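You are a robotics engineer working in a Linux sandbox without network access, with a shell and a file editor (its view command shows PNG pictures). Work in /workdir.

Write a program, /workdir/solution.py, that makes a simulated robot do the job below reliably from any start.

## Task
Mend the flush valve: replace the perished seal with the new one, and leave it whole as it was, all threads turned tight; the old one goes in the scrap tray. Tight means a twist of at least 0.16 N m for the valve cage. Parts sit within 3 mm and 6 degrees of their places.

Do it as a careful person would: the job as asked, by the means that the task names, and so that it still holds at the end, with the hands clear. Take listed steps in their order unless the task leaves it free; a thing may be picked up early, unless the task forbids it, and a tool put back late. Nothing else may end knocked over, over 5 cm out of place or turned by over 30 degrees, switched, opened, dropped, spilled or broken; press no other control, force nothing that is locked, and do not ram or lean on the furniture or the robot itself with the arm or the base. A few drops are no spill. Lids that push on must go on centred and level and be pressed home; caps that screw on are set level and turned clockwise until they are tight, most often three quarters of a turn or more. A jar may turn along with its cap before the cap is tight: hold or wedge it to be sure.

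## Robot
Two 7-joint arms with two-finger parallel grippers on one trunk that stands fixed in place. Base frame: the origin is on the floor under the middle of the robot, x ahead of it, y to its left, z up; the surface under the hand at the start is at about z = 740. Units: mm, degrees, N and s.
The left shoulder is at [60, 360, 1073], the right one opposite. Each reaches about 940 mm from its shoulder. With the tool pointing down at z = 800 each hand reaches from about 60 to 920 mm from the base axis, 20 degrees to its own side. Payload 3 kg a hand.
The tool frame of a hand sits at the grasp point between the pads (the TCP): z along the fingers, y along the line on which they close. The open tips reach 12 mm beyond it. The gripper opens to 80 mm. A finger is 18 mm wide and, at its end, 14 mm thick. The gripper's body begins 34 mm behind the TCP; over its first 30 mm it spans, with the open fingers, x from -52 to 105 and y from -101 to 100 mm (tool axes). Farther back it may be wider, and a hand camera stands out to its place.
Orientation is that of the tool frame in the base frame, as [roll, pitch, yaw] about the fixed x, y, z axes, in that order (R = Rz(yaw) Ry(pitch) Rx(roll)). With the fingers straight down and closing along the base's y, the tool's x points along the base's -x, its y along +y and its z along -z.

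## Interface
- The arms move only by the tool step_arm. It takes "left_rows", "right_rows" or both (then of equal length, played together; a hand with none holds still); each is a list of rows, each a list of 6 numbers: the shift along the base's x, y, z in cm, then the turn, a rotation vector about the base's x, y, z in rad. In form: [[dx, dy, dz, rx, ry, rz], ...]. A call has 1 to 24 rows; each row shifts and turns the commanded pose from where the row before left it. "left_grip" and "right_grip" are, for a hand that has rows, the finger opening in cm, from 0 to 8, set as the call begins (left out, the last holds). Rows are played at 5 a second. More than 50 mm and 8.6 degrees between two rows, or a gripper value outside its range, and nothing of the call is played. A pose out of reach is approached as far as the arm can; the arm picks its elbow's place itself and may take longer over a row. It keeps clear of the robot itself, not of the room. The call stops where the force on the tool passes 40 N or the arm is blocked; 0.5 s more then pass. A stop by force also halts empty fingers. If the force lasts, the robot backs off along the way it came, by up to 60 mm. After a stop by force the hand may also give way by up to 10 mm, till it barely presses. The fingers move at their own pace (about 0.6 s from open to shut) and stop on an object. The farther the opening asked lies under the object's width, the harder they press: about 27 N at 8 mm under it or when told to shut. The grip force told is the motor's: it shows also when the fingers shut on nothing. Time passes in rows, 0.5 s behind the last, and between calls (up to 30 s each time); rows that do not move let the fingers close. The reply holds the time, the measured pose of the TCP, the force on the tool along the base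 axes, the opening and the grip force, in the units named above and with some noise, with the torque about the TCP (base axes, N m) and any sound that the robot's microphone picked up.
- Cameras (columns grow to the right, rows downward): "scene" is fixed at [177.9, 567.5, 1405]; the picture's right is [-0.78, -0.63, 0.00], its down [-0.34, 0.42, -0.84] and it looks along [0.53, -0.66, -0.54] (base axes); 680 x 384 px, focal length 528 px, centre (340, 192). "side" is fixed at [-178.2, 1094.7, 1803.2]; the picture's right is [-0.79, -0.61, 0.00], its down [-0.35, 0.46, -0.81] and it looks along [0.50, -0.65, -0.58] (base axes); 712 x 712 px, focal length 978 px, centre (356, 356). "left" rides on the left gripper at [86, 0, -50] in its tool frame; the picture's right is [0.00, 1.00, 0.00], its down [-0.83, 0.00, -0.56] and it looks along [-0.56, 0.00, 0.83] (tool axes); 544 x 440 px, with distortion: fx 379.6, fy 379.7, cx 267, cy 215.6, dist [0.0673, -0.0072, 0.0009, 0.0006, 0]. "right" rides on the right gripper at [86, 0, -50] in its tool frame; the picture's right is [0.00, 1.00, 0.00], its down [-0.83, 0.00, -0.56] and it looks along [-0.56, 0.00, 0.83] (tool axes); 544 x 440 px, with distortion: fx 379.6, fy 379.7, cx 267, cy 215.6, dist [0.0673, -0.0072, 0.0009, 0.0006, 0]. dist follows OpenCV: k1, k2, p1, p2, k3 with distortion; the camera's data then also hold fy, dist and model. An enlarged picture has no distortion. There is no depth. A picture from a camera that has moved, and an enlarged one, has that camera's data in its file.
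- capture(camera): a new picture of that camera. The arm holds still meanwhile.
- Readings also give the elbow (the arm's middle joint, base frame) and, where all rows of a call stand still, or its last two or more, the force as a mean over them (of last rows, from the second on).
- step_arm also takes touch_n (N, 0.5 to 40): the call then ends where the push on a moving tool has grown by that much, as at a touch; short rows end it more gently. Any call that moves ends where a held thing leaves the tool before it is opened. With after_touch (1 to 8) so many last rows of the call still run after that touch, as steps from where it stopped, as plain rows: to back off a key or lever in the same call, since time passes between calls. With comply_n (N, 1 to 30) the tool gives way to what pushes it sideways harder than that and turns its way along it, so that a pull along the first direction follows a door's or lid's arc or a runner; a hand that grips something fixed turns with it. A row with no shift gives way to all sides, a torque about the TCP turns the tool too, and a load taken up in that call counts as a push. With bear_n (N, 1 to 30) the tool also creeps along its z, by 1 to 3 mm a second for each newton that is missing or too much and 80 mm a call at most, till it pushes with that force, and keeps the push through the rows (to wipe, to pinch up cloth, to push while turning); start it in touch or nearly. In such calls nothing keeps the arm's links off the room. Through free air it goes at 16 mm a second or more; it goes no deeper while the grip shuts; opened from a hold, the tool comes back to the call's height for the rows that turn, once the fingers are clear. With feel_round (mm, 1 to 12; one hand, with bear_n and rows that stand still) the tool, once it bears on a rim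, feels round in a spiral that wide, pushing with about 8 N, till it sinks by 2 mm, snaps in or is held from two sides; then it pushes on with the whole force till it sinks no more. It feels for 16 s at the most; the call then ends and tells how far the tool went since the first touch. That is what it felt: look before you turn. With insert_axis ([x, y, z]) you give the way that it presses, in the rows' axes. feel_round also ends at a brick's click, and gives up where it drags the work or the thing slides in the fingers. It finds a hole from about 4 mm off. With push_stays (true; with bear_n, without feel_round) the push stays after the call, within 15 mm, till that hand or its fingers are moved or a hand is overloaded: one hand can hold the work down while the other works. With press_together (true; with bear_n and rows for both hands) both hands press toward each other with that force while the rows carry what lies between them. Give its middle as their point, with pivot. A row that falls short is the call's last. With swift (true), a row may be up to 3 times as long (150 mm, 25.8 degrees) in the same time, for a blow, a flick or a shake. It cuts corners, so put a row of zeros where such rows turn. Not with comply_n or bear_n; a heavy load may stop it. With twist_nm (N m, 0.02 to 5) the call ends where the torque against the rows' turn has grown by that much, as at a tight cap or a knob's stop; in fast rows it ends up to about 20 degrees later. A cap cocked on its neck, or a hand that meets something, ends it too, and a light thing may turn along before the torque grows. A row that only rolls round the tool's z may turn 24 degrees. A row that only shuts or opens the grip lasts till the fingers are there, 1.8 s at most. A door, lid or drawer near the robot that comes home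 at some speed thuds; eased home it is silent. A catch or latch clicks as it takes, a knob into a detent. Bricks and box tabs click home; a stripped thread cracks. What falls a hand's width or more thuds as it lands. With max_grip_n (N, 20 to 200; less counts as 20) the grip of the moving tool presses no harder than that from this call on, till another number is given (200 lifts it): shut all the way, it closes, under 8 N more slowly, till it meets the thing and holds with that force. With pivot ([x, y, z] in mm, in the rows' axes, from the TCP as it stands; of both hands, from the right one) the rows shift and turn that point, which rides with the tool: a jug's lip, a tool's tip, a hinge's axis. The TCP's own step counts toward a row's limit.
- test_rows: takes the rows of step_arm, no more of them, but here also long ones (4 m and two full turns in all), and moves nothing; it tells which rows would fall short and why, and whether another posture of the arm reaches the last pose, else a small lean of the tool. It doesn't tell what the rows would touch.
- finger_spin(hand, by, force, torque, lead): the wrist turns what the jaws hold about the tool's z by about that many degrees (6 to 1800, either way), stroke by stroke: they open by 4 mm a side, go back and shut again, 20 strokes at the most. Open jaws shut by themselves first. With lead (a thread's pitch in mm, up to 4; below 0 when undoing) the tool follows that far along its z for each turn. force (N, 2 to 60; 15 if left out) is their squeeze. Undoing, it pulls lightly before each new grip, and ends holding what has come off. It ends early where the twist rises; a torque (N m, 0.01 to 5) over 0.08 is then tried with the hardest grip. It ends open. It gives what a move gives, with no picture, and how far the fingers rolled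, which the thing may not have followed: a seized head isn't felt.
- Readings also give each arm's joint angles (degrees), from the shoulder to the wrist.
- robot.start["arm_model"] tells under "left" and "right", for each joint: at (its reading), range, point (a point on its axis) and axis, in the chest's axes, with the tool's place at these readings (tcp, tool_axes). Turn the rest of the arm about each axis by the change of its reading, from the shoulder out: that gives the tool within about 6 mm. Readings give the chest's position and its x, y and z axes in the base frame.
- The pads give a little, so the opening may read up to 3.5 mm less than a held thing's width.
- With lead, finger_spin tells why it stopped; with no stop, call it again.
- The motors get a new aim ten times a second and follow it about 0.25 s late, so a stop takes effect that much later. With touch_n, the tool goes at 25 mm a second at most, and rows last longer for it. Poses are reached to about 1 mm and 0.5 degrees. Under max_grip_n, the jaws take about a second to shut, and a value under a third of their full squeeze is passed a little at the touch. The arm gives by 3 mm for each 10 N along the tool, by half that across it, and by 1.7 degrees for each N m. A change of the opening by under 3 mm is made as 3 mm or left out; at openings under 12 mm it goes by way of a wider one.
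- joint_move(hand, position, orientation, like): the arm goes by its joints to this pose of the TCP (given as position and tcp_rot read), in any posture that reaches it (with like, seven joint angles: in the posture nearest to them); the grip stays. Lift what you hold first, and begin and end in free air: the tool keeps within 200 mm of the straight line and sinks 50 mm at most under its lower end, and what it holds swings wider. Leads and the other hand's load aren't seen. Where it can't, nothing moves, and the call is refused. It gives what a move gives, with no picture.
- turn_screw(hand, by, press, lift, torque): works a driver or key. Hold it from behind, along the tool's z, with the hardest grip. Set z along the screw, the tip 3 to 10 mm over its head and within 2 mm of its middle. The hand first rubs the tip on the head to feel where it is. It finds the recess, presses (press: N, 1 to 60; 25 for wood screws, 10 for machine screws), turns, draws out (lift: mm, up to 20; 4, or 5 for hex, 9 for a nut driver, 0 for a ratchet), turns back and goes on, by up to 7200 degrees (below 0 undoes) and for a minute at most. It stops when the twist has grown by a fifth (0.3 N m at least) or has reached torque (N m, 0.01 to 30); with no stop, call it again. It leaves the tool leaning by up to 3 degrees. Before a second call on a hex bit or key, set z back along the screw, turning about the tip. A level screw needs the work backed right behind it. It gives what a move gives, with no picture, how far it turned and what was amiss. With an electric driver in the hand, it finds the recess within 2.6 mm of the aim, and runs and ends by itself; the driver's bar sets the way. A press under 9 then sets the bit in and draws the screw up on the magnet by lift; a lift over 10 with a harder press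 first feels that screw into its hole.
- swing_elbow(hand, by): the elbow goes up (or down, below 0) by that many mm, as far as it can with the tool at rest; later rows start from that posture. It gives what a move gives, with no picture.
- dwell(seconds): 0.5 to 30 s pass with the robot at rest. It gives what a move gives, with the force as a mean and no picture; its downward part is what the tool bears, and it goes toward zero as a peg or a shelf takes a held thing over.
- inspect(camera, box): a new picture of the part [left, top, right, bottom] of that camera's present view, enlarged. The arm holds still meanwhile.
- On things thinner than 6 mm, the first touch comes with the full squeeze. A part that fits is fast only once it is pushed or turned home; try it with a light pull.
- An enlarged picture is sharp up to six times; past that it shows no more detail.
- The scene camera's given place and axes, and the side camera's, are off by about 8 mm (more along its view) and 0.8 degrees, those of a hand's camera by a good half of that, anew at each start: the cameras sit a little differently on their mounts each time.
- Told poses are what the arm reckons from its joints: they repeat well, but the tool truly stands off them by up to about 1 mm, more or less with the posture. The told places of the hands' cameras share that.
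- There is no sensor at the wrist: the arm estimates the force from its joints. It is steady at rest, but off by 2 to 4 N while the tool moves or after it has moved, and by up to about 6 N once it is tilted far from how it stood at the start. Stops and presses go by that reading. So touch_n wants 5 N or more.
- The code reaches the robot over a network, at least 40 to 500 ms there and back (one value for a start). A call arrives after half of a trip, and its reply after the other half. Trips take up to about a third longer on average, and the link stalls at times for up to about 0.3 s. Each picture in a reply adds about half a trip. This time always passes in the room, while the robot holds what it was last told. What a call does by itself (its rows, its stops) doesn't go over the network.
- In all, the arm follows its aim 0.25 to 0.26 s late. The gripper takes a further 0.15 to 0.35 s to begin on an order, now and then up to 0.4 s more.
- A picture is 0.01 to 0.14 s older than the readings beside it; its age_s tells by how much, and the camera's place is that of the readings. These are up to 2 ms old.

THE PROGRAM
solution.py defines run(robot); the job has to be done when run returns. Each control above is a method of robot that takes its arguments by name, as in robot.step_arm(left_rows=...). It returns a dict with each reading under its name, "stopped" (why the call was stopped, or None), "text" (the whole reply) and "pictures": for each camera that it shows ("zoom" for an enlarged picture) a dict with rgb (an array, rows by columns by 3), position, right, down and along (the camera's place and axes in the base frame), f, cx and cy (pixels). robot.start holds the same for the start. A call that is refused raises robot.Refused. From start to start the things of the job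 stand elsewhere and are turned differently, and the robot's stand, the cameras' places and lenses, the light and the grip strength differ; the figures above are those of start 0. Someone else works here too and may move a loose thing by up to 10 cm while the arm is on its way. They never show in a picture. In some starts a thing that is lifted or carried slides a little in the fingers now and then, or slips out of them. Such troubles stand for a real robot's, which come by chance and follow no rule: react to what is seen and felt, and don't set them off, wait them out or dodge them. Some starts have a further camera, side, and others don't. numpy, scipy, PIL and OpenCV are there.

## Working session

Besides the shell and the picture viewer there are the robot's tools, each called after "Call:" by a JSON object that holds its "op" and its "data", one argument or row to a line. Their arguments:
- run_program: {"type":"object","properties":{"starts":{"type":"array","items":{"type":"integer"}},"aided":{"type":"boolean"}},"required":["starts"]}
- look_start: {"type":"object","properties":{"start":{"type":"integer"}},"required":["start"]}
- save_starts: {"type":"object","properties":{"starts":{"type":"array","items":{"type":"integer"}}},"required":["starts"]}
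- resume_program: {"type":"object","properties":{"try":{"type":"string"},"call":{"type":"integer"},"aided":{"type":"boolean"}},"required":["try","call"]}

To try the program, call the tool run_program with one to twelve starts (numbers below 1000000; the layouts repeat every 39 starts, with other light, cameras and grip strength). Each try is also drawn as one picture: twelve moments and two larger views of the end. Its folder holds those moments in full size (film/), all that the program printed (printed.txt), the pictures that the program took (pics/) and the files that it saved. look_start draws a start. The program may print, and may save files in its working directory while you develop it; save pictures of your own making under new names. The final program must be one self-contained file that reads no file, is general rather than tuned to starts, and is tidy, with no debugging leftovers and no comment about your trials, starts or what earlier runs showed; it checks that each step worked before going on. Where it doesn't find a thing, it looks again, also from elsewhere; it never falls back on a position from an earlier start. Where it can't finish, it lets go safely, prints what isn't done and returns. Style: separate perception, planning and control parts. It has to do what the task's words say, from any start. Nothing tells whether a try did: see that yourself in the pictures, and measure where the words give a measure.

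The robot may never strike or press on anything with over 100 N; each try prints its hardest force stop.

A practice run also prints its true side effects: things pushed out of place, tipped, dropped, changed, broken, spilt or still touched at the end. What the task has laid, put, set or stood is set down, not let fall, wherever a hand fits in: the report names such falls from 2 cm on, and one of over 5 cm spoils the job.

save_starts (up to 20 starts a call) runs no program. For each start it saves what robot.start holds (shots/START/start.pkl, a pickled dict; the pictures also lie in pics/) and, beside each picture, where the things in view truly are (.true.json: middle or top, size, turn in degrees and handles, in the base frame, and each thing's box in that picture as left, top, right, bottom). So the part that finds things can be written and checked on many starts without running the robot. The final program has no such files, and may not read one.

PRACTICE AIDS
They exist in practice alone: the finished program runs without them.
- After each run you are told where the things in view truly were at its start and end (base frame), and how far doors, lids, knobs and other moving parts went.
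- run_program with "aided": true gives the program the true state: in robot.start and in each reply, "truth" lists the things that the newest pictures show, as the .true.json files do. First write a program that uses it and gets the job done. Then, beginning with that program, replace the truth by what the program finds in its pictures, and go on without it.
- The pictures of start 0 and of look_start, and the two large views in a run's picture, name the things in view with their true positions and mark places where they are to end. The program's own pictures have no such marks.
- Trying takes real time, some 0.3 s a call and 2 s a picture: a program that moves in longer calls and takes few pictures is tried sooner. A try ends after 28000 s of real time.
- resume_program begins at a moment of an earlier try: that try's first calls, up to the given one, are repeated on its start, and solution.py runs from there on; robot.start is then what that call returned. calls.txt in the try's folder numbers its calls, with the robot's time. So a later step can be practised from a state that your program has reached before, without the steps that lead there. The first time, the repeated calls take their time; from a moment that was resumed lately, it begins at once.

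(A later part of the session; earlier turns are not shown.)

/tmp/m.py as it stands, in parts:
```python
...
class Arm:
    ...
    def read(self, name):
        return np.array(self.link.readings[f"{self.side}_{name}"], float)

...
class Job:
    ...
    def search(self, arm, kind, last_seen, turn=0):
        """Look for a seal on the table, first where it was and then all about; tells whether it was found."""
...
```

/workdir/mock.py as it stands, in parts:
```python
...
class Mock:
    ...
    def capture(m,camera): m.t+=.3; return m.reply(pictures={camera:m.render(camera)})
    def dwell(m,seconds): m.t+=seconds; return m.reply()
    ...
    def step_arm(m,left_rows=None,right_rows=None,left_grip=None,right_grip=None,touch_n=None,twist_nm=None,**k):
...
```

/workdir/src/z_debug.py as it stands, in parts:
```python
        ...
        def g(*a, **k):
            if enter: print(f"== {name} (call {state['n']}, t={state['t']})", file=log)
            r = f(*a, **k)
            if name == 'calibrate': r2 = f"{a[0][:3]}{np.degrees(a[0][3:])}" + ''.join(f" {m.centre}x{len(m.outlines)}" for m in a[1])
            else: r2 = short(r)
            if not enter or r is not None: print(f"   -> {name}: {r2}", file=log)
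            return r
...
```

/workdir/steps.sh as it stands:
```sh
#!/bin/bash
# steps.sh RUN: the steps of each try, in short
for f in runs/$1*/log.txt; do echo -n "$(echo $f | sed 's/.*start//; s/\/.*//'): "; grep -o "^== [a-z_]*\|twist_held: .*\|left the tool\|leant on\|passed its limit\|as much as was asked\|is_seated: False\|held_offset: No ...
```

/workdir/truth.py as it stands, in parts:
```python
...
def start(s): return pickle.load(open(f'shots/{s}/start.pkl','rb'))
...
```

```bash
cd /workdir && cat > creep.py <<'EOF'
import re,sys,glob
for run in sys.argv[1:]:
  for f in sorted(glob.glob(f'runs/{run}*/log.txt')):
    L=open(f).read().split('\n'); on=False; out=[]; sz=None
    for l in L:
        m=re.search(r'newseal\[(-?\d+),(-?\d+),(-?\d+)\]',l)
        if m: sz=int(m.group(3))
        if l.startswith('== '):
            if l.startswith('== fetch_new'): on=True; out.append('|')
            elif l.startswith(('== return','== lay_aside','== lift_off')): on=False
        m=re.match(r'\[(\d+)\] ([\d.]+) (\w+) l n\d+( g[\d.]+)? p=\[[-\d.]+,[-\d.]+,([\d.]+)\].* tl=([\d.]+).*w=([\d.]+)/([\d.]+)',l)
        if on and m and float(m.group(7))<56:
            if out[-1]=='|': out.append(f"tl{float(m.group(6)):.0f} w{m.group(7)}/{m.group(8)}"); t0=float(m.group(2))
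            out.append(f"{float(m.group(5))-sz:.1f}")
    print(f.split('/')[1][:3],f.split('start')[1].split('/')[0],' '.join(out)[:170])
EOF
python3 creep.py 023 022 021 020
```

```text
023 198 | tl0 w48.8/1.3 8.2 9.2 11.1 10.2 10.6 12.7 13.8 14.6
023 199 | tl0 w50.8/0.9 7.6 7.5 8.2 8.2 8.1 8.5 8.3 8.4 8.4 8.6 8.5 8.4 7.8
023 205 | tl0 w48.5/9.7 7.9 8.1 9.0 9.0 8.7 8.5 8.8 9.0 9.0 8.0
023 207 | tl0 w51.4/1.1 7.5 7.4 8.2 8.0 8.4 8.0 7.8 7.7 7.6 7.2
023 209 | tl0 w49.8/1.3 7.5 7.5 8.0 8.0 7.8 7.9 8.5 8.3 7.9 6.7
023 211 | tl0 w51.4/2.2 7.3 7.3 10.0 10.8 11.5 11.4 11.4 11.5 11.2 11.3 10.4
023 212 | tl0 w51.2/1.8 7.5 7.5 10.2 11.1 10.9 10.4 10.7 11.0 10.8 11.1
023 214 | tl0 w51.2/1.5 7.6 7.6 7.8 8.7 8.1 7.6 8.5 7.6 8.2 6.8
023 216 | tl0 w49.8/1.8 7.6 7.6 7.5 7.5 8.5 7.8 7.7 7.8 7.8 4.4
023 218 | | tl0 w49.1/1.2 7.5 7.5 8.4 8.2 8.2 8.7 8.1 8.2 8.7 8.0 8.8 8.7 6.4
023 225 | tl0 w50.4/1.5 7.7 7.7 7.8 8.5 8.1 7.6 8.5 8.6 7.6 7.4
023 226 | tl0 w51.2/1.8 7.4 7.4 10.8 10.8 12.3 14.2 21.8 32.2 32.5
022 161 | tl6 w49.0/1.3 10.3 8.5 9.2 9.3 9.1 8.8 9.1 10.3 10.8 10.7
022 163 | tl12 w50.9/1.1 9.3 9.3 9.6 9.3 10.0 9.4 10.0 10.2 9.2 8.1
022 165 | tl0 w50.0/1.0 8.0 8.0 8.1 8.7 8.7 8.2 8.5 8.7 8.2 8.5 5.7
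022 168 | tl0 w51.2/1.6 8.0 8.0 8.0 8.8 8.4 9.1 9.0 8.9 8.6 8.0
022 169 | tl0 w51.0/1.4 7.8 7.8 8.0 7.9 8.0 7.7 8.0 7.6 8.6 7.4
022 174 | tl0 w48.0/20.3 7.8 7.8 8.1 7.9 8.4 7.8 8.8 8.1 8.4 7.9 8.1 8.2 7.6
022 177 | tl0 w50.8/1.2 7.8 7.8 7.9 8.6 8.5 8.1 8.0 8.2 8.2 6.1
022 179 |
022 180 | tl0 w51.2/1.2 7.6 7.6 7.9 7.8 8.4 8.0 7.9 7.9 7.7 6.9
022 185 | tl6 w51.3/1.3 9.2 9.2 9.8 9.7 10.3 9.5 9.5 10.1 8.1
022 189 | tl0 w51.0/1.1 7.4 7.4 8.5 8.2 8.1 7.6 8.1 8.2 8.1 7.4
022 190 | tl0 w51.8/1.5 7.2 7.6 8.0 7.8 8.4 8.3 7.6 7.7 7.6 7.9 7.7 8.0
021 107 
021 111 
021 118 
021 119 
021 123 
021 125 
021 62 
021 85 
021 96 
020 107 | tl18 w51.0/2.6 9.5 9.5 11.9 14.2 15.7 12.4 |
020 111 | tl0 w50.7/0.9 7.6 7.6 7.6 7.4 8.3 7.4 8.0 7.9 7.9 8.6 8.4 6.7
020 62 
020 85 | tl12 w51.5/1.9 8.7 8.7 9.6 9.4 9.6 9.6 8.9 9.2 9.7 9.7
020 90 
020 91 | tl0 w51.8/0.8 7.9 8.0 9.4 8.8 8.8 9.2 8.6 9.5 9.4 9.0
020 96 
020 99 | tl0 w51.1/1.3 8.4 8.4 8.9 9.0 9.3 8.6 9.3 9.2 9.3 8.8
```

```bash
cd /workdir && for s in 198 211 212 226; do echo "--- $s"; awk '/== fetch_new_seal/{on=1} /== lower_on_seat/{on=0} on' runs/023_start$s/log.txt | grep -v "calibrate\|plan_grip\|spot_seal" | tail -9 | sed 's/ q=\[[^]]*\]//; s/ Mz=[^ ]*//; s/step //' | cut -c1-170; done
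```

```text
--- 198
   -> stand_astride: (G[597.22 274.84 752.7 ]h-44t0,[599.97 274.3  744.21])
[106] 198.4 l n1 g51.0 p=[599.9,274.3,753.2] h=-43.7 tl=0.1 F=[-0.8,0.2,0.0] w=48.8/1.3  newseal[600,275,745]y2t0
[108] 199.5 capt l n0 p=[599.9,274.3,753.2] h=-43.7 tl=0.1 F=[-0.8,0.0,0.2] w=49.5/1.6  newseal[600,275,744]y2t0
   -> fit_ring: F[599.68 274.37 744.3 ]lean0.1e0.07
[109] 201.4 l n5 p=[599.7,274.1,788.1] h=-43.7 tl=0.1 F=[0.6,-0.4,-1.5] w=50.6/1.8  newseal[599,274,777]y1t0
[111] 202.4 capt l n0 p=[599.8,274.1,788.2] h=-43.7 tl=0.1 F=[0.5,-0.2,-1.4] w=50.6/1.6  newseal[599,274,778]y1t0
   -> fit_ring: F[599.56 274.03 777.15]lean0.2e0.09
   -> held_offset: [-0.2   0.   10.94]
   -> fetch_new_seal: ([-0.12  0.    8.79],0,F[ 0.2  -0.12  8.9 ]lean179.9e0.07)
--- 211
   -> stand_astride: (G[583.81 257.95 752.7 ]h-46t0,[585.88 257.11 744.33])
[105] 213.3 l n1 g51.0 p=[586.0,256.9,752.3] h=-45.9 tl=0.0 F=[0.7,-0.7,-0.4] w=51.4/2.2  newseal[585,258,745]y-89t0
[107] 214.6 capt l n0 p=[585.9,256.9,752.3] h=-45.9 tl=0.0 F=[0.2,-0.7,0.4] w=51.1/1.2  
   -> fit_ring: F[585.99 257.4  744.46]lean0.1e0.07
[108] 216.8 l n5 p=[585.8,257.2,787.0] h=-45.9 tl=0.0 F=[0.1,1.6,-1.2] w=51.4/2.2  newseal[585,259,777]y-90t0
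[110] 218.1 capt l n0 p=[585.8,257.2,786.8] h=-45.9 tl=0.0 F=[0.0,1.7,-1.2] w=51.1/1.1  newseal[585,259,776]y-90t0
   -> fit_ring: F[585.98 257.65 775.34]lean0.2e0.09
   -> held_offset: [ 0.07  0.   11.49]
   -> fetch_new_seal: ([0.16 0.   7.87],0,F[0.3  0.41 7.84]lean179.9e0.07)
--- 212
   -> stand_astride: (G[630.12 303.7  752.7 ]h-46t0,[632.66 303.52 743.88])
[109] 224.8 l n1 g51.0 p=[632.7,303.7,752.5] h=-45.7 tl=0.4 F=[-1.7,0.3,0.9] w=51.2/1.8  newseal[632,305,745]y-66t0
[111] 226.1 capt l n0 p=[632.6,303.7,752.5] h=-45.7 tl=0.4 F=[-1.7,0.2,0.7] w=51.2/1.6  newseal[632,305,745]y-65t0
   -> fit_ring: F[632.62 303.75 744.  ]lean0.4e0.08
[112] 228.5 l n5 p=[633.4,303.6,787.2] h=-45.7 tl=0.4 F=[-1.0,-0.2,-1.3] w=51.2/1.8  newseal[633,304,777]y-65t0
[114] 229.9 capt l n0 p=[633.4,303.6,787.1] h=-45.7 tl=0.4 F=[-1.1,-0.3,-1.0] w=50.8/0.8  newseal[633,304,776]y-65t0
   -> fit_ring: F[633.47 303.38 775.87]lean0.1e0.11
   -> held_offset: [-0.41 -0.   11.24]
   -> fetch_new_seal: ([-0.16 -0.    8.52],0,F[-0.04  0.03  8.5 ]lean179.6e0.08)
--- 226
   -> stand_astride: (G[664.84 120.47 752.7 ]h-67t0,[667.16 119.09 743.77])
[105] 194.9 l n1 g51.0 p=[666.7,119.3,752.4] h=-66.8 tl=0.1 F=[-0.5,0.0,0.0] w=51.2/1.8  newseal[666,120,745]y10t0
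[107] 196.0 capt l n0 p=[666.7,119.4,752.4] h=-66.8 tl=0.1 F=[-0.3,0.0,-0.1] w=51.4/1.8  newseal[666,120,745]y9t0
   -> fit_ring: F[667.02 119.2  743.85]lean0.2e0.07
[108] 197.9 l n5 p=[666.5,119.7,787.8] h=-66.8 tl=0.1 F=[-0.1,0.2,-1.0] w=51.2/2.0  newseal[666,120,777]y9t0
[110] 199.0 capt l n0 p=[666.7,119.7,787.8] h=-66.8 tl=0.1 F=[-0.3,0.2,-1.0] w=51.2/1.5  
   -> fit_ring: F[666.89 119.23 776.19]lean0.1e0.10
   -> held_offset: [-0.69  0.   11.59]
   -> fetch_new_seal: ([-0.48  0.    8.53],0,F[-0.32  0.22  8.55]lean179.9e0.07)
```

```bash
cd /workdir && cat > creep2.py <<'EOF'
import re,sys,glob
for run in sys.argv[1:]:
  for f in sorted(glob.glob(f'runs/{run}*/log.txt')):
    L=open(f).read().split('\n'); out=[]; sz=None; held=False
    for l in L:
        m=re.search(r'perseal\[(-?\d+),(-?\d+),(-?\d+)\]',l)
        if m: sz=int(m.group(3))
        m=re.match(r'\[(\d+)\] ([\d.]+) (\w+) ([lr]) n\d+( g[\d.]+)? p=\[[-\d.]+,[-\d.]+,([\d.]+)\].* tl=([\d.]+).*w=([\d.]+)/([\d.]+)',l)
        if not m: continue
        if m.group(5)==' g37.0': held=True; out.append(f"| {m.group(4)} w{m.group(8)}/{m.group(9)}")
        elif m.group(5): held=False
        if held and sz: out.append(f"{float(m.group(6))-sz:.1f}")
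    print(f.split('/')[1][:3],f.split('start')[1].split('/')[0],' '.join(out)[:190])
EOF
python3 creep2.py 023 022
```

```text
023 198 | l w55.2/17.2 0.8 5.2 5.1 5.8 5.4 5.0 | r w36.7/0.2 8.4 26.4 | r w38.5/8.0 7.6 8.3 8.0 7.8 8.0 8.4
023 199 | l w55.2/19.6 0.4 5.4 4.9 5.6 5.1 5.1 | r w38.4/8.2 10.3 9.2 10.1 10.1 10.2 9.2
023 205 | l w55.0/17.9 0.2 6.0 5.3 5.6 6.0 6.1 | r w38.2/7.9 8.1 8.9 8.6 9.0 8.3 8.1
023 207 | l w55.4/18.1 -0.6 4.1 3.6 4.5 3.8 3.9 | r w38.9/5.9 8.0 8.3 8.7 8.4 7.9 8.5
023 209 | l w55.2/18.3 0.4 5.9 5.9 6.2 5.9 6.1 | r w38.2/8.2 8.2 9.3 8.7 8.9 8.5 8.5
023 211 | l w55.1/17.2 -0.2 4.7 5.1 4.9 4.8 4.7 | r w36.6/0.0 8.6 26.5 | r w38.5/7.1 10.1 10.2 10.5 9.9 10.4 10.3
023 212 | l w55.3/18.6 -0.5 3.9 4.4 3.7 3.8 4.2 | r w39.6/5.7 8.3 8.9 8.7 9.1 8.6 8.2
023 214 | l w55.4/18.6 -1.1 11.0 11.4 10.9 11.6 10.5 | r w38.6/6.6 9.4 9.7 9.8 9.5 10.0 9.7
023 216 | l w55.2/18.7 0.9 4.4 4.6 5.0 5.0 5.2 | r w39.3/6.9 8.5 9.1 9.1 8.8 9.4 8.6
023 218 | l w55.1/17.6 -0.5 3.7 4.5 4.9 4.6 4.3 | r w39.2/5.9 13.1 26.5 221.2 221.0 39.0 12.1 | r w39.2/7.3 8.9 9.2 8.7 9.1 9.7 9.1
023 225 | l w55.1/20.8 0.4 3.0 3.3 3.2 3.7 3.5 | r w39.2/7.7 8.0 8.3 8.2 8.1 8.1 8.4
023 226 | l w55.2/18.3 1.2 5.8 6.3 5.9 6.8 6.4 | r w38.6/7.5 7.8 8.3 8.7 8.7 8.3 8.2
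022 161 | l w55.2/17.5 1.8 8.8 8.9 8.6 8.7 8.7 | r w38.9/7.5 7.6 7.6 8.5 7.9 8.0 7.7
022 163 | l w55.4/19.6 2.8 7.3 7.5 8.1 8.0 8.2 | r w38.6/7.4 8.2 8.4 9.0 9.2 8.4 8.3
022 165 | l w55.4/17.9 2.2 6.2 6.1 6.5 6.2 6.7 | r w38.9/8.0 8.0 8.5 8.4 8.2 8.8 8.6
022 168 | l w55.2/17.4 1.3 5.7 5.8 6.0 5.1 5.2 | r w36.9/0.9 8.8 26.6 | r w39.3/6.9 8.0 8.7 8.1 8.3 9.0 7.8
022 169 | l w55.4/20.4 2.5 6.7 6.4 7.0 7.0 6.5 | r w38.6/6.9 8.6 8.9 9.5 9.0 8.8 8.6
022 174 | l w55.2/18.1 2.2 7.9 34.8 35.5 -18.2 -46.3 | l w55.0/18.6 1.0 6.3 6.1 6.1 6.5 6.2 | r w31.7/17.5 10.7 10.3 10.9 10.8 10.4 10.5
022 177 | l w55.3/18.7 3.0 8.2 8.6 7.7 8.5 8.7 | r w38.8/7.2 7.9 8.8 8.5 8.1 8.2 8.0
022 179 | l w55.2/21.7 2.1 7.2 6.6 6.3 7.0 6.7 | r w39.1/6.2 9.7 26.4 170.9 170.9 39.3 10.4
022 180 | l w54.9/20.8 1.1 5.8 5.4 6.2 5.8 5.1 | r w39.5/7.1 8.0 8.4 8.8 8.6 8.8 8.5
022 185 | l w55.1/16.7 2.4 7.2 7.7 7.5 6.9 7.4 | r w39.1/7.7 8.7 9.1 9.7 8.9 9.5 8.6
022 189 | l w55.1/17.5 1.9 6.1 5.6 5.6 5.4 6.0 | r w39.4/7.8 8.0 8.4 8.9 8.0 7.7 8.7
022 190 | l w55.4/18.8 1.9 7.7 7.0 7.1 7.7 7.6 | r w36.8/0.0 9.2 26.8 | r w38.2/9.0 7.7 8.1 8.2 8.7 8.4 8.3
```

```bash
cd /workdir && cat > exp/pinch.py <<'EOF'
def run(robot):
    def seal(r):
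        t = r.get('truth') or []
        if isinstance(t, dict): t = t.get('things', [])
        return next((x['centre'] for x in t if x['name'] == 'new seal'), None)
    def show(tag, r):
        s = seal(r)
        print(tag, r['time'], 'w', r['left_width'], r['left_grasp_force'], 'off', None if s is None else round(r['left_position'][2] - s[2], 1), r['stopped'] or '', end=' | ')
    Z = [0] * 6
    z0 = robot.start['left_position'][2]
    for w in (5.1, 5.1, 5.1, 4.7, 5.1):
        r = robot.step_arm(left_rows=[Z], left_grip=w); show('g', r)
        r = robot.dwell(seconds=1)
        r = robot.step_arm(left_rows=[[0, 0, .7, 0, 0, 0]] * 5); show('up', r)
        r = robot.step_arm(left_rows=[[-2.5, 0, 0, 0, 0, 0]] * 2 + [[2.5, 0, 0, 0, 0, 0]] * 2 + [Z] * 10); show('shake', r)
        s = seal(r); dz = (746 - s[2]) / 10 if s else -3
        r = robot.step_arm(left_rows=[[0, 0, dz / 5, 0, 0, 0]] * 5)
        r = robot.step_arm(left_rows=[Z], left_grip=6.9)
        r = robot.step_arm(left_rows=[[0, 0, (z0 - r['left_position'][2]) / 20, 0, 0, 0]] * 2); show('down', r)
        print()
EOF
cp exp/pinch.py solution.py; grep -n "^ *10[3-5]" runs/023_start226/calls.txt | cut -c1-200; for r in 022 021 020 018; do ./steps.sh $r | sed 's/^\([0-9]*\):.*\(sl\[[^]]*\]\).*/\1 \2/' | cut -c1-40 | tr '\n' ';'; echo; done
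```

```text
103:103 193.2 s dwell
104:104 193.3 s capture
105:105 194.9 s step_arm
161 sl[ 0.22 -0. -1.24];163 sl[ 0.03 -0. -0.5 ];165 sl[ 0.58 -0. 0.14];168 sl[-0.06 -0. -1.23];169 sl[ 0.32 -0. -0.19];174 sl[-0.06 -0. -1.16];177 sl[ 0. -0. -0.5];179 sl[-0.32 -0. 0.63];180 sl[ 0.34 -0. -0.55];185 sl[-0.26 -0. 0.19];189 sl[ 0.82 -0. -0.24];190 sl[ 0.47 -0. -0.16];
107: A L L L L L L L L L ;111: A L L L L L L L L L L L ;118: survey measure_valve search T ;119: survey measure_valve search ;123: A L L L ;125: survey measure_valve search ;62: A L passed its limit ;85: A L L L L L L L L L ;96: A L L L L L L L ;
107 sl[-0.2 -0. -0.81];111 sl[ 0.58 -0. 1.06];62 sl[ 0.12 -0. -0.28];85 sl[ 0.85 -0. -0.19];90: survey measure_valve ;91 sl[ 0.63 -0. -0.15];96 sl[ 0.72 -0. -0.33];99 sl[-0.24 -0. 0.16];
39: A T ;46: A T ;51: A T ;52: A T ;57: A T ;60: A remove_old_seal L lay_aside fetch ;62: A ;68: A T ;
```

Call:
{"op": "resume_program", "data": {
  "try": "023_start226",
  "call": 104,
  "aided": true
}}

```text
start 226: the program ran to its end; ended at 251 s after 35 calls; force stops 0; side effects: fv tube is still touched; picture: runs/024_start226/film.png
truly, at the start (base frame, mm): new seal middle [666.0, 120.0, 744.0], turned 10.0 degrees; lift tube middle [610.0, -20.0, 856.0], turned -90.0 degrees; stop ring middle [610.0, -20.0, 874.0], turned -90.0 degrees; flush button middle [610.0, -20.0, 916.0], turned -90.0 degrees; valve cage middle [610.0, -20.0, 819.0], turned -90.0 degrees; perished seal middle [610.0, -20.0, 800.0], turned -90.0 degrees; scrap tray top [585.0, -290.0, 744.0], turned -90.0 degrees; scrap tray middle [585.0, -290.0, 752.0], turned -90.0 degrees; leaflet middle [888.0, 79.0, 873.0], turned -100.0 degrees
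truly, at the end (base frame, mm): new seal middle [665.0, 119.0, 744.0], turned 8.0 degrees; lift tube middle [500.0, -190.0, 836.0], turned -105.0 degrees; stop ring middle [500.0, -190.0, 842.0], turned 104.0 degrees; flush button middle [500.0, -190.0, 896.0], turned -105.0 degrees; valve cage middle [500.0, -190.0, 787.0], turned 106.0 degrees; perished seal middle [464.0, 9.0, 744.0], turned -122.0 degrees; scrap tray top [585.0, -290.0, 744.0], turned -90.0 degrees; scrap tray middle [585.0, -290.0, 752.0], turned -90.0 degrees; leaflet middle [888.0, 79.0, 873.0], turned -100.0 degrees; torch middle [945.0, 480.0, 762.0], turned -65.0 degrees
g 194.8 w 51.2 1.6 off 7.4  | up 198.0 w 51.4 1.3 off 10.8  | shake 201.4 w 50.8 0.0 off 42.1  | down 205.0 w 68.7 0.0 off 9.2  | 
g 206.0 w 51.8 2.8 off 7.8  | up 209.2 w 51.9 3.4 off 10.5  | shake 212.8 w 50.8 0.1 off 43.7 stopped in row 14 (left hand): the held thing left the tool; the commanded pose is now the measured one | down 216.6 w 68.7 0.1 off 8.5  | 
g 217.8 w 51.7 2.0 off 7.5  | up 221.0 w 51.7 3.1 off 9.5  | shake 224.4 w 50.8 0.1 off 36.3  | down 227.2 w 68.7 0.1 off 8.8  | 
g 228.7 w 47.5 1.9 off 7.8  | up 231.8 w 47.9 3.9 off 10.1  | shake 235.2 w 47.5 2.2 off 13.4  | down 239.2 w 69.3 0.1 off 8.7  | 
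g 240.7 w 50.5 3.6 off 7.7  | up 243.9 w 50.7 3.2 off 10.2  | shake 247.3 w 50.1 1.4 off 15.1  | down 250.9 w 68.6 0.0 off 8.4  |
```

```bash
cd /workdir && cat > exp/pinch.py <<'EOF'
def run(robot):
    def seal(r):
        t = r.get('truth') or []
        if isinstance(t, dict): t = t.get('things', [])
        return next((x['centre'] for x in t if x['name'] == 'new seal'), None)
    def show(tag, r):
        s = seal(r)
        print(tag, r['time'], f"{r['left_width']}/{r['left_grasp_force']}", None if s is None else round(r['left_position'][2] - s[2], 1), 'L' if r['stopped'] else '', end='| ')
    Z = [0] * 6
    z0 = robot.start['left_position'][2]
    for w in (5.1, 4.4, 4.0, 3.7):
        r = robot.step_arm(left_rows=[Z], left_grip=w); show('g', r)
        r = robot.step_arm(left_rows=[[0, 0, .3, 0, 0, 0]] * 2); show('up6', r)
        r = robot.step_arm(left_rows=[[0, 0, .3, 0, 0, 0]] * 2); show('up12', r)
        for i in range(2):
            r = robot.step_arm(left_rows=[Z] * 20); show('wait', r)
        r = robot.step_arm(left_rows=[[-2.5, 0, 0, 0, 0, 0]] * 2 + [[2.5, 0, 0, 0, 0, 0]] * 2); show('shake', r)
        if w < 4.2:
            r = robot.step_arm(left_rows=[Z], left_grip=5.0); show('g50', r)
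            r = robot.step_arm(left_rows=[Z] * 10); show('wait', r)
        s = seal(r); dz = max((746 - s[2]) / 10, -1)
        r = robot.step_arm(left_rows=[[0, 0, dz / 5, 0, 0, 0]] * 5)
        r = robot.step_arm(left_rows=[Z], left_grip=6.9)
        r = robot.step_arm(left_rows=[[0, 0, (z0 - r['left_position'][2]) / 20, 0, 0, 0]] * 2)
        print()
EOF
cp exp/pinch.py solution.py
```

```text
(no output)
```

Call:
{"op": "resume_program", "data": {
  "try": "023_start226",
  "call": 104,
  "aided": true
}}

```text
start 226: the program ran to its end; ended at 272 s after 40 calls; force stops 0; side effects: fv tube is still touched; picture: runs/025_start226/film.png
truly, at the start (base frame, mm): new seal middle [666.0, 120.0, 744.0], turned 10.0 degrees; lift tube middle [610.0, -20.0, 856.0], turned -90.0 degrees; stop ring middle [610.0, -20.0, 874.0], turned -90.0 degrees; flush button middle [610.0, -20.0, 916.0], turned -90.0 degrees; valve cage middle [610.0, -20.0, 819.0], turned -90.0 degrees; perished seal middle [610.0, -20.0, 800.0], turned -90.0 degrees; scrap tray top [585.0, -290.0, 744.0], turned -90.0 degrees; scrap tray middle [585.0, -290.0, 752.0], turned -90.0 degrees; leaflet middle [888.0, 79.0, 873.0], turned -100.0 degrees
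truly, at the end (base frame, mm): new seal middle [667.0, 120.0, 744.0], turned 8.0 degrees; lift tube middle [500.0, -190.0, 836.0], turned -105.0 degrees; stop ring middle [500.0, -190.0, 842.0], turned 104.0 degrees; flush button middle [500.0, -190.0, 896.0], turned -105.0 degrees; valve cage middle [500.0, -190.0, 787.0], turned 106.0 degrees; perished seal middle [464.0, 9.0, 744.0], turned -122.0 degrees; scrap tray top [585.0, -290.0, 744.0], turned -90.0 degrees; scrap tray middle [585.0, -290.0, 752.0], turned -90.0 degrees; leaflet middle [888.0, 79.0, 873.0], turned -100.0 degrees; torch middle [945.0, 480.0, 762.0], turned -65.0 degrees
g 194.8 51.2/0.8 7.5 | up6 195.8 51.2/1.7 9.3 | up12 196.8 51.1/0.9 11.2 | wait 201.4 51.1/0.9 11.0 | wait 206.0 51.1/0.7 11.0 | shake 207.4 51.1/0.7 11.3 | 
g 212.5 45.2/3.5 7.3 | up6 213.5 44.9/2.6 8.3 | up12 214.5 45.1/2.9 10.3 | wait 219.1 44.8/1.8 13.2 | wait 223.7 44.8/2.0 13.2 | shake 225.1 44.8/2.4 13.3 | 
g 230.3 41.2/3.7 8.2 | up6 231.3 41.2/3.6 9.3 | up12 232.3 41.0/4.0 8.5 | wait 237.0 41.0/3.8 9.3 | wait 241.6 41.0/4.2 9.3 | shake 243.0 41.0/3.4 8.4 | g50 244.0 50.0/0.1 20.3 | wait 246.6 50.0/0.1 20.3 | 
g 251.7 38.6/5.2 7.7 | up6 252.7 38.6/5.0 8.5 | up12 253.7 38.6/5.2 8.3 | wait 258.2 38.6/5.5 8.1 | wait 262.9 38.6/5.2 8.1 | shake 264.3 38.6/5.4 8.6 | g50 265.5 49.7/0.1 20.4 | wait 268.1 49.7/0.0 20.4 |
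```

```bash
cd /workdir && cat > exp/pinch.py <<'EOF'
import numpy as np
def run(robot):
    S = {}
    def show(tag, r):
        t = r.get('truth') or []
        if isinstance(t, dict): t = t.get('things', [])
        s = next((x for x in t if x['name'] == 'new seal'), None)
        S['r'] = r
        print(tag, r['left_position'], f"F{r['left_force'][2]} {r['left_width']}/{r['left_grasp_force']}", s and (s['centre'], s.get('tilt')), (r['stopped'] or '')[22:60])
    Z = [0] * 6
    def to(p, n, **k):
        d = (np.array(p) - S['r']['left_position']) / 10 / n
        return robot.step_arm(left_rows=[[*d, 0, 0, 0]] * n, **k)
    show('g', robot.step_arm(left_rows=[Z], left_grip=3.7))
    S['r'] = to([666.7, 119.4, 835], 8)
    S['r'] = robot.step_arm(left_rows=[[0, 0, 0, 0, 0, np.radians(6)]] * 2)
    S['r'] = to([610.2, -20.3, 835], 8)
    show('above', to([610.2, -20.3, 825], 2))
    robot.capture(camera='left')
    for z in (819, 817, 815, 813):
        show('down', to([610.2, -20.3, z], 2, touch_n=6))
    robot.capture(camera='left')
    for w in (4.5, 5.1, 5.5, 6.2):
        show('g', robot.step_arm(left_rows=[Z] * 6, left_grip=w))
        robot.capture(camera='left')
EOF
cp exp/pinch.py solution.py
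```

```text
(no output)
```

Call:
{"op": "resume_program", "data": {
  "try": "023_start226",
  "call": 104,
  "aided": true
}}

```text
start 226: the program ran to its end; ended at 215 s after 19 calls; force stops 1, the hardest at 40 N; side effects: fv tube is still touched; picture: runs/026_start226/film.png
truly, at the start (base frame, mm): new seal middle [666.0, 120.0, 744.0], turned 10.0 degrees; lift tube middle [610.0, -20.0, 856.0], turned -90.0 degrees; stop ring middle [610.0, -20.0, 874.0], turned -90.0 degrees; flush button middle [610.0, -20.0, 916.0], turned -90.0 degrees; valve cage middle [610.0, -20.0, 819.0], turned -90.0 degrees; perished seal middle [610.0, -20.0, 800.0], turned -90.0 degrees; scrap tray top [585.0, -290.0, 744.0], turned -90.0 degrees; scrap tray middle [585.0, -290.0, 752.0], turned -90.0 degrees; leaflet middle [888.0, 79.0, 873.0], turned -100.0 degrees
truly, at the end (base frame, mm): new seal middle [610.0, -20.0, 800.0], turned 19.0 degrees; lift tube middle [500.0, -190.0, 836.0], turned -105.0 degrees; stop ring middle [500.0, -190.0, 842.0], turned 104.0 degrees; flush button middle [500.0, -190.0, 896.0], turned -105.0 degrees; valve cage middle [500.0, -190.0, 787.0], turned 106.0 degrees; perished seal middle [464.0, 9.0, 744.0], turned -122.0 degrees; scrap tray top [585.0, -290.0, 744.0], turned -90.0 degrees; scrap tray middle [585.0, -290.0, 752.0], turned -90.0 degrees; leaflet middle [888.0, 79.0, 873.0], turned -100.0 degrees
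g [666.9, 119.5, 752.6] F0.5 38.6/5.0 ([667.0, 120.0, 745.0], 0) 
above [610.6, -20.2, 825.3] F1.0 36.8/0.1 ([610.0, -20.0, 800.0], 0) 
down [610.5, -19.9, 819.3] F1.0 36.8/0.1 ([610.0, -20.0, 800.0], 0) 
down [610.2, -21.3, 817.1] F1.6 36.8/0.4 ([610.0, -20.0, 800.0], 0) 
down [610.2, -21.3, 817.1] F5.4 36.8/0.2 ([610.0, -20.0, 800.0], 0) 
down [610.1, -20.8, 817.4] F1.2 36.8/0.0 ([610.0, -20.0, 800.0], 0)  hand): the force on the tool changed 
g [610.1, -20.8, 817.6] F0.8 44.8/0.1 ([610.0, -20.0, 800.0], 0)  hand): the force on the tool passed i
g [610.1, -20.9, 817.4] F-0.2 50.8/0.1 ([610.0, -20.0, 800.0], 0) 
g [610.0, -20.9, 817.4] F-0.1 54.7/0.1 ([610.0, -20.0, 800.0], 0) 
g [610.0, -20.9, 817.4] F-0.2 61.7/0.0 ([610.0, -20.0, 800.0], 0)
```

```bash
cd /workdir && cat > exp/pinch.py <<'EOF'
import numpy as np
def run(robot):
    S = {}
    def seal(r):
        t = r.get('truth') or []
        if isinstance(t, dict): t = t.get('things', [])
        return next((x for x in t if x['name'] == 'new seal'), None)
    def show(tag, r, full=False):
        s = seal(r); S['r'] = r
        print(f"{tag}{r['left_position'][2] - s['centre'][2]:.0f}" + (f"({r['left_width']}/{r['left_grasp_force']})" if full else '') + ('L' if r['stopped'] else ''), end=' ')
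        return r['left_position'][2] - s['centre'][2] < 19
    Z = [0] * 6
    def to(p, n, **k):
        d = (np.array(p) - S['r']['left_position']) / 10 / n
        return robot.step_arm(left_rows=[[*d, 0, 0, 0]] * n, **k)
    z0 = robot.start['left_position'][2]
    for w in (3.7, 3.7, 2.8, 0, 3.7):
        show('g', robot.step_arm(left_rows=[Z], left_grip=w), True)
        ok = True
        for i in range(3):
            ok = ok and show('u', robot.step_arm(left_rows=[[0, 0, .5, 0, 0, 0]] * 2))
        for i in range(3):
            ok = ok and show('w', robot.step_arm(left_rows=[Z] * 10))
        for i in range(6):
            ok = ok and show('m', robot.step_arm(left_rows=[[0, 2 * (-1) ** i, 0, 0, 0, 0]] * 4), i == 5)
        s = seal(S['r'])['centre']
        if ok: S['r'] = to([*S['r']['left_position'][:2], max(S['r']['left_position'][2] + 746 - s[2], z0)], 5)
        S['r'] = robot.step_arm(left_rows=[Z] * 5, left_grip=7.6)
        s = seal(S['r'])['centre']
        S['r'] = to([s[0], s[1], S['r']['left_position'][2]], 3)
        S['r'] = to([s[0], s[1], z0], 4)
        S['r'] = to([s[0], s[1], z0], 1)
        print()
EOF
cp exp/pinch.py solution.py
```

```text
(no output)
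```

Call:
{"op": "resume_program", "data": {
  "try": "023_start226",
  "call": 104,
  "aided": true
}}

```text
start 226: the program ran to its end; ended at 332 s after 88 calls; force stops 0; side effects: fv tube is still touched; picture: runs/027_start226/film.png
truly, at the start (base frame, mm): new seal middle [666.0, 120.0, 744.0], turned 10.0 degrees; lift tube middle [610.0, -20.0, 856.0], turned -90.0 degrees; stop ring middle [610.0, -20.0, 874.0], turned -90.0 degrees; flush button middle [610.0, -20.0, 916.0], turned -90.0 degrees; valve cage middle [610.0, -20.0, 819.0], turned -90.0 degrees; perished seal middle [610.0, -20.0, 800.0], turned -90.0 degrees; scrap tray top [585.0, -290.0, 744.0], turned -90.0 degrees; scrap tray middle [585.0, -290.0, 752.0], turned -90.0 degrees; leaflet middle [888.0, 79.0, 873.0], turned -100.0 degrees
truly, at the end (base frame, mm): new seal middle [665.0, 163.0, 744.0], turned 8.0 degrees; lift tube middle [500.0, -190.0, 836.0], turned -105.0 degrees; stop ring middle [500.0, -190.0, 842.0], turned 104.0 degrees; flush button middle [500.0, -190.0, 896.0], turned -105.0 degrees; valve cage middle [500.0, -190.0, 787.0], turned 106.0 degrees; perished seal middle [464.0, 9.0, 744.0], turned -122.0 degrees; scrap tray top [585.0, -290.0, 744.0], turned -90.0 degrees; scrap tray middle [585.0, -290.0, 752.0], turned -90.0 degrees; leaflet middle [888.0, 79.0, 873.0], turned -100.0 degrees; torch middle [945.0, 480.0, 762.0], turned -65.0 degrees
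g8(38.6/5.0) u8 u8 u8 w8 w8 w8 m8 m8 m8 m9 m39L 
g8(38.6/4.6) u8 u8 u9 w8 w8 w8 m8 m8 m9 m8 m8 m9(38.6/5.3) 
g8(32.2/17.1) u8 u8 u8 w8 w8 w8 m8 m8 m8 m8 m8 m9(31.5/14.8) 
g7(28.3/28.7) u8 u8 u8 w8 w8 w8 m7 m8 m8 m7 m8 m8(28.3/28.3) 
g7(38.6/6.0)L u8 u8 u8 w8 w8 w8 m8 m8 m8 m8 m9 m8(38.4/5.5)
```

```bash
cd /workdir && awk '/== fetch_new_seal/{on=1} /== return_stack/{on=0} on' runs/023_start214/log.txt | grep -v "calibrate\|plan_grip\|spot_seal" | tail -28 | sed 's/ q=\[[^]]*\]//; s/ Mz=[^ ]*//; s/step //' | cut -c1-150
```

```text
[102] 209.7 l n8 p=[599.7,291.2,752.5] h=-47.0 tl=0.1 F=[0.0,0.9,-0.8] w=68.6/0.0  
[104] 210.9 capt l n0 p=[599.8,291.4,752.5] h=-47.1 tl=0.3 F=[-0.4,0.7,-0.5] w=68.6/0.1  
   -> fit_ring: F[599.85 291.43 744.33]lean0.0e0.06
   -> stand_astride: (G[597.44 291.56 752.7 ]h-47t0,[599.74 291.52 744.16])
[105] 213.1 l n1 g51.0 p=[599.9,291.4,752.6] h=-47.1 tl=0.2 F=[-0.5,0.8,-0.3] w=51.2/1.5  newseal[599,291,745]y-98t0
[107] 214.3 capt l n0 p=[599.9,291.4,752.6] h=-47.1 tl=0.1 F=[-0.5,0.8,-0.3] w=51.2/1.3  
   -> fit_ring: F[599.56 291.3  744.17]lean0.1e0.07
[108] 216.6 l n5 p=[599.6,291.4,787.8] h=-47.0 tl=0.2 F=[-0.8,0.5,0.1] w=51.2/1.2  newseal[599,292,780]y-98t0
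[110] 217.8 capt l n0 p=[599.8,291.4,787.7] h=-47.1 tl=0.1 F=[-0.8,0.5,0.2] w=51.2/1.4  newseal[599,292,779]y-98t0
   -> fit_ring: F[599.47 291.56 778.97]lean0.1e0.07
   -> held_offset: [0.29 0.   8.65]
   -> fetch_new_seal: ([0.1  0.   8.34],0,F[ 0.14 -0.34  8.42]lean179.9e0.07)
== lower_on_seat (call 110, t=217.8)
[111] 220.0 l n2 p=[599.4,291.4,834.1] h=-47.1 tl=0.1 F=[-0.6,1.2,-1.0] w=51.2/0.9  newseal[599,291,826]y-98t0
[112] 222.6 l n9 p=[610.5,79.5,835.6] h=-57.0 tl=0.1 F=[-0.8,0.7,-0.2] w=51.2/1.0  newseal[610,80,828]y-108t0
[113] 223.6 l n1 p=[609.8,80.9,832.5] h=-56.9 tl=0.1 F=[-1.3,0.4,0.5] w=51.2/0.8  newseal[609,81,824]y-108t0
[115] 224.8 capt l n0 p=[609.8,80.8,832.6] h=-56.9 tl=0.1 F=[-1.3,0.4,0.4] w=51.2/1.1  newseal[609,81,825]y-108t0
   -> fit_ring: F[609.43  80.59 824.  ]lean0.3e0.09
   -> held_offset: [0.   0.   8.52]
[116] 226.7 l n3 p=[610.3,80.6,819.2] h=-56.9 tl=0.1 F=[-0.3,-0.1,-0.1] w=51.2/1.7  newseal[610,81,811]y-108t0
[117] 229.3 l n6 p=[609.5,80.0,809.8] h=-57.2 tl=0.4 F=[1.1,2.3,3.2] w=54.1/20.4  newseal[609,80,803]y-106t6
   -> lower_on_seat: True
[118] 230.7 l n1 g62.0 p=[608.9,79.5,808.9] h=-57.2 tl=0.2 F=[0.0,0.3,0.9] w=62.4/0.2  newseal[610,79,800]y-106t0
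[119] 232.0 l n3 p=[608.6,79.4,849.2] h=-57.2 tl=0.2 F=[-0.6,0.3,0.0] w=62.4/0.1  
[120] 233.8 l n1 g69.0 p=[610.2,80.4,883.6] h=-57.2 tl=0.2 F=[0.0,0.5,-0.4] w=69.3/0.0  
[122] 235.0 capt l n0 p=[610.1,80.4,883.4] h=-57.2 tl=0.2 F=[0.0,0.6,-0.3] w=69.3/0.0  
   -> fit_ring: F[609.5   79.69 800.5 ]lean0.0e0.24
   -> is_seated: True
```

```bash
cd /workdir && cat > exp/pinch.py <<'EOF'
import numpy as np
def run(robot):
    S = {}
    def show(tag, r):
        t = r.get('truth') or []
        if isinstance(t, dict): t = t.get('things', [])
        s = next((x for x in t if x['name'] == 'new seal'), None)
        S['r'] = r
        print(tag, r['left_position'], f"F{r['left_force'][2]} {r['left_width']}/{r['left_grasp_force']}", s and (s['centre'], s.get('tilt')), (r['stopped'] or '')[28:70])
    Z = [0] * 6
    def to(p, n, **k):
        d = (np.array(p) - S['r']['left_position']) / 10 / n
        return robot.step_arm(left_rows=[[*d, 0, 0, 0]] * n, **k)
    show('g', robot.step_arm(left_rows=[Z], left_grip=3.7))
    S['r'] = to([599.8, 291.4, 835], 8)
    S['r'] = to([610, 80, 835], 10)
    show('above', to([610, 80, 825], 2))
    robot.capture(camera='left')
    for z in (819, 817, 815, 813):
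        show('down', to([610, 80, z], 2, touch_n=6))
    robot.capture(camera='left')
    for w in (4.5, 5.1, 5.5, 6.2):
        show('g', robot.step_arm(left_rows=[Z] * 6, left_grip=w))
        robot.capture(camera='left')
EOF
cp exp/pinch.py solution.py
```

```text
(no output)
```

Call:
{"op": "resume_program", "data": {
  "try": "023_start214",
  "call": 104,
  "aided": true
}}

```text
start 214: the program ran to its end; ended at 237 s after 18 calls; force stops 0; side effects: fv tube is still touched; picture: runs/028_start214/film.png
truly, at the start (base frame, mm): new seal middle [600.0, 292.0, 744.0], turned -99.0 degrees; lift tube middle [610.0, 80.0, 856.0], turned -90.0 degrees; stop ring middle [610.0, 80.0, 874.0], turned -90.0 degrees; flush button middle [610.0, 80.0, 916.0], turned -90.0 degrees; valve cage middle [610.0, 80.0, 819.0], turned -90.0 degrees; perished seal middle [610.0, 80.0, 800.0], turned -90.0 degrees; scrap tray top [585.0, -190.0, 744.0], turned -90.0 degrees; scrap tray middle [585.0, -190.0, 752.0], turned -90.0 degrees; tool box lid middle [954.0, -370.0, 907.0], turned to -0.0 degrees (shut 0.0, open 105.0); leaflet middle [919.0, 183.0, 873.0], turned -93.0 degrees
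truly, at the end (base frame, mm): new seal middle [610.0, 80.0, 800.0], turned -92.0 degrees; lift tube middle [461.0, -190.0, 837.0], turned -105.0 degrees; stop ring middle [461.0, -190.0, 842.0], turned 97.0 degrees; flush button middle [461.0, -190.0, 897.0], turned -105.0 degrees; valve cage middle [461.0, -190.0, 787.0], turned 98.0 degrees; perished seal middle [467.0, 77.0, 744.0], turned -76.0 degrees; scrap tray top [585.0, -190.0, 744.0], turned -90.0 degrees; scrap tray middle [585.0, -190.0, 752.0], turned -90.0 degrees; leaflet middle [919.0, 183.0, 873.0], turned -93.0 degrees
truly, parts that move: tool box lid turns from 0 (shut) to 105 (open) degrees: -0 at the start, -0 to -0 on the way, -0 at the end
g [599.9, 291.4, 752.8] F-0.3 38.6/9.4 ([599.0, 291.0, 745.0], 0) 
above [610.2, 80.2, 824.7] F0.4 38.6/9.0 ([609.0, 80.0, 817.0], 0) 
down [609.9, 80.6, 818.6] F-0.3 38.6/9.6 ([609.0, 80.0, 810.0], 0) 
down [609.9, 80.4, 817.4] F0.0 38.6/9.2 ([609.0, 80.0, 809.0], 0) 
down [610.2, 79.9, 815.2] F1.2 38.6/9.6 ([610.0, 80.0, 807.0], 0) 
down [610.2, 79.9, 815.2] F4.7 38.6/9.4 ([610.0, 80.0, 807.0], 0) 
g [610.2, 80.0, 815.1] F0.5 45.5/3.5 ([610.0, 80.0, 807.0], 0) 
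g [610.2, 80.0, 815.1] F0.4 53.5/12.7 ([610.0, 80.0, 801.0], 2) 
g [610.2, 80.0, 815.2] F0.4 54.5/0.0 ([610.0, 80.0, 800.0], 0) 
g [610.2, 80.0, 815.2] F0.4 61.7/0.1 ([610.0, 80.0, 800.0], 0)
```

```bash
cd /workdir && ls runs/028_start214/pics | tail -8; python3 - <<'EOF'
import cv2,glob,numpy as np
fs=sorted(glob.glob('runs/028_start214/pics/*left.png'))[-6:]
im=[cv2.imread(f)[130:440,120:420] for f in fs]
cv2.imwrite('/tmp/a.png',np.vstack([np.hstack(im[:3]),np.hstack(im[3:])]))
EOF
```

```text
147_left.json
147_left.png
149_left.json
149_left.png
151_left.json
151_left.png
153_left.json
153_left.png
```

View /tmp/a.png

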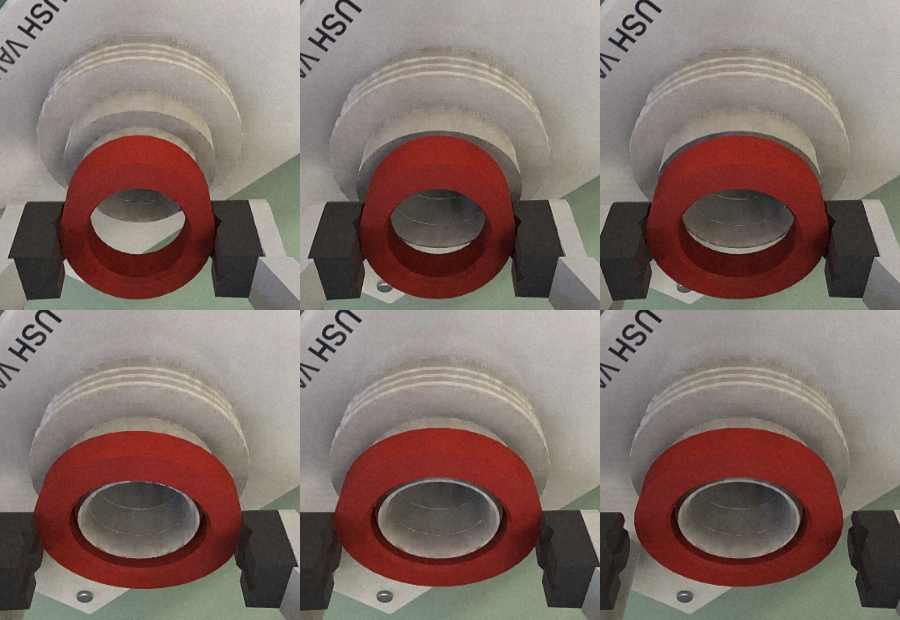

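```bash
cd /workdir && grep "^\[14[01]\]" runs/023_start218/log.txt | cut -c1-140; cat > solution.py <<'EOF'
import numpy as np, cv2
def run(robot):
    r = robot.capture(camera='scene')
    print(r['right_elbow'], r['right_joint angles'], r['right_position'])
    for cam in ('scene', 'side'):
        try:
            p = robot.capture(camera=cam)['pictures'][cam]
        except Exception as e:
            print(e); continue
        d = np.array([620, -90, 900]) - p['position']
        u = p['cx'] + p['f'] * (d @ p['right']) / (d @ p['along']); v = p['cy'] + p['f'] * (d @ p['down']) / (d @ p['along'])
        h = p['f'] * 220 / (d @ p['along'])
        z = robot.inspect(camera=cam, box=[int(max(u - h, 0)), int(max(v - h, 0)), int(u + h), int(v + h)])['pictures']['zoom']
        cv2.imwrite(f'z_{cam}.png', np.asarray(z['rgb'])[..., ::-1])
EOF
```

```text
[140] 304.1 step r n8 p=[718.1,-142.9,757.2] h=18.5 tl=0.4 F=[0.0,0.5,1.4] Mz=0.19 w=68.9/0.1 q=[33,53,-17,89,20,41,-12] the right forearm l
[141] 305.8 step r n1 g37.0 p=[718.1,-143.3,757.1] h=18.4 tl=0.3 F=[-0.2,0.8,2.0] Mz=0.13 w=39.2/5.9 q=[33,53,-17,89,20,41,-12] the right fo
```

Call:
{"op": "resume_program", "data": {
  "try": "023_start218",
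  "call": 140,
  "aided": true
}}

```text
start 218: the program crashed; ended at 305 s after 1 calls; force stops 0; side effects: fv button is still touched; picture: runs/029_start218/film.png
truly, at the start (base frame, mm): new seal middle [743.0, -89.0, 744.0], turned 0.0 degrees; lift tube middle [610.0, -20.0, 856.0], turned -90.0 degrees; stop ring middle [610.0, -20.0, 874.0], turned -90.0 degrees; flush button middle [610.0, -20.0, 916.0], turned -90.0 degrees; valve cage middle [610.0, -20.0, 819.0], turned -90.0 degrees; perished seal middle [610.0, -20.0, 800.0], turned -90.0 degrees; scrap tray top [585.0, -290.0, 744.0], turned -90.0 degrees; scrap tray middle [585.0, -290.0, 752.0], turned -90.0 degrees; leaflet middle [921.0, 65.0, 873.0], turned -93.0 degrees; tool box lid middle [954.0, -470.0, 907.0], turned to -0.0 degrees (shut 0.0, open 105.0)
truly, at the end (base frame, mm): new seal middle [717.0, -143.0, 744.0], turned -1.0 degrees; lift tube middle [610.0, -20.0, 854.0], turned -90.0 degrees; stop ring middle [610.0, -20.0, 880.0], turned 113.0 degrees; flush button middle [610.0, -18.0, 914.0], turned -90.0 degrees; valve cage middle [610.0, -20.0, 825.0], turned 114.0 degrees; perished seal middle [466.0, 10.0, 744.0], turned -123.0 degrees; scrap tray top [585.0, -290.0, 744.0], turned -90.0 degrees; scrap tray middle [585.0, -290.0, 752.0], turned -90.0 degrees; leaflet middle [921.0, 65.0, 873.0], turned -93.0 degrees; tool box middle [955.0, -470.0, 801.0], turned -90.0 degrees; tool box lid middle [954.0, -470.0, 907.0], turned to -0.0 degrees (shut 0.0, open 105.0)
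truly, parts that move: tool box lid turns from 0 (shut) to 105 (open) degrees: -0 at the start, -0 to -0 on the way, -0 at the end
Traceback (most recent call last):
  File "solution.py", line 4, in run
    print(r['right_elbow'], r['right_joint angles'], r['right_position'])
          ~^^^^^^^^^^^^^^^
KeyError: 'right_elbow'
```

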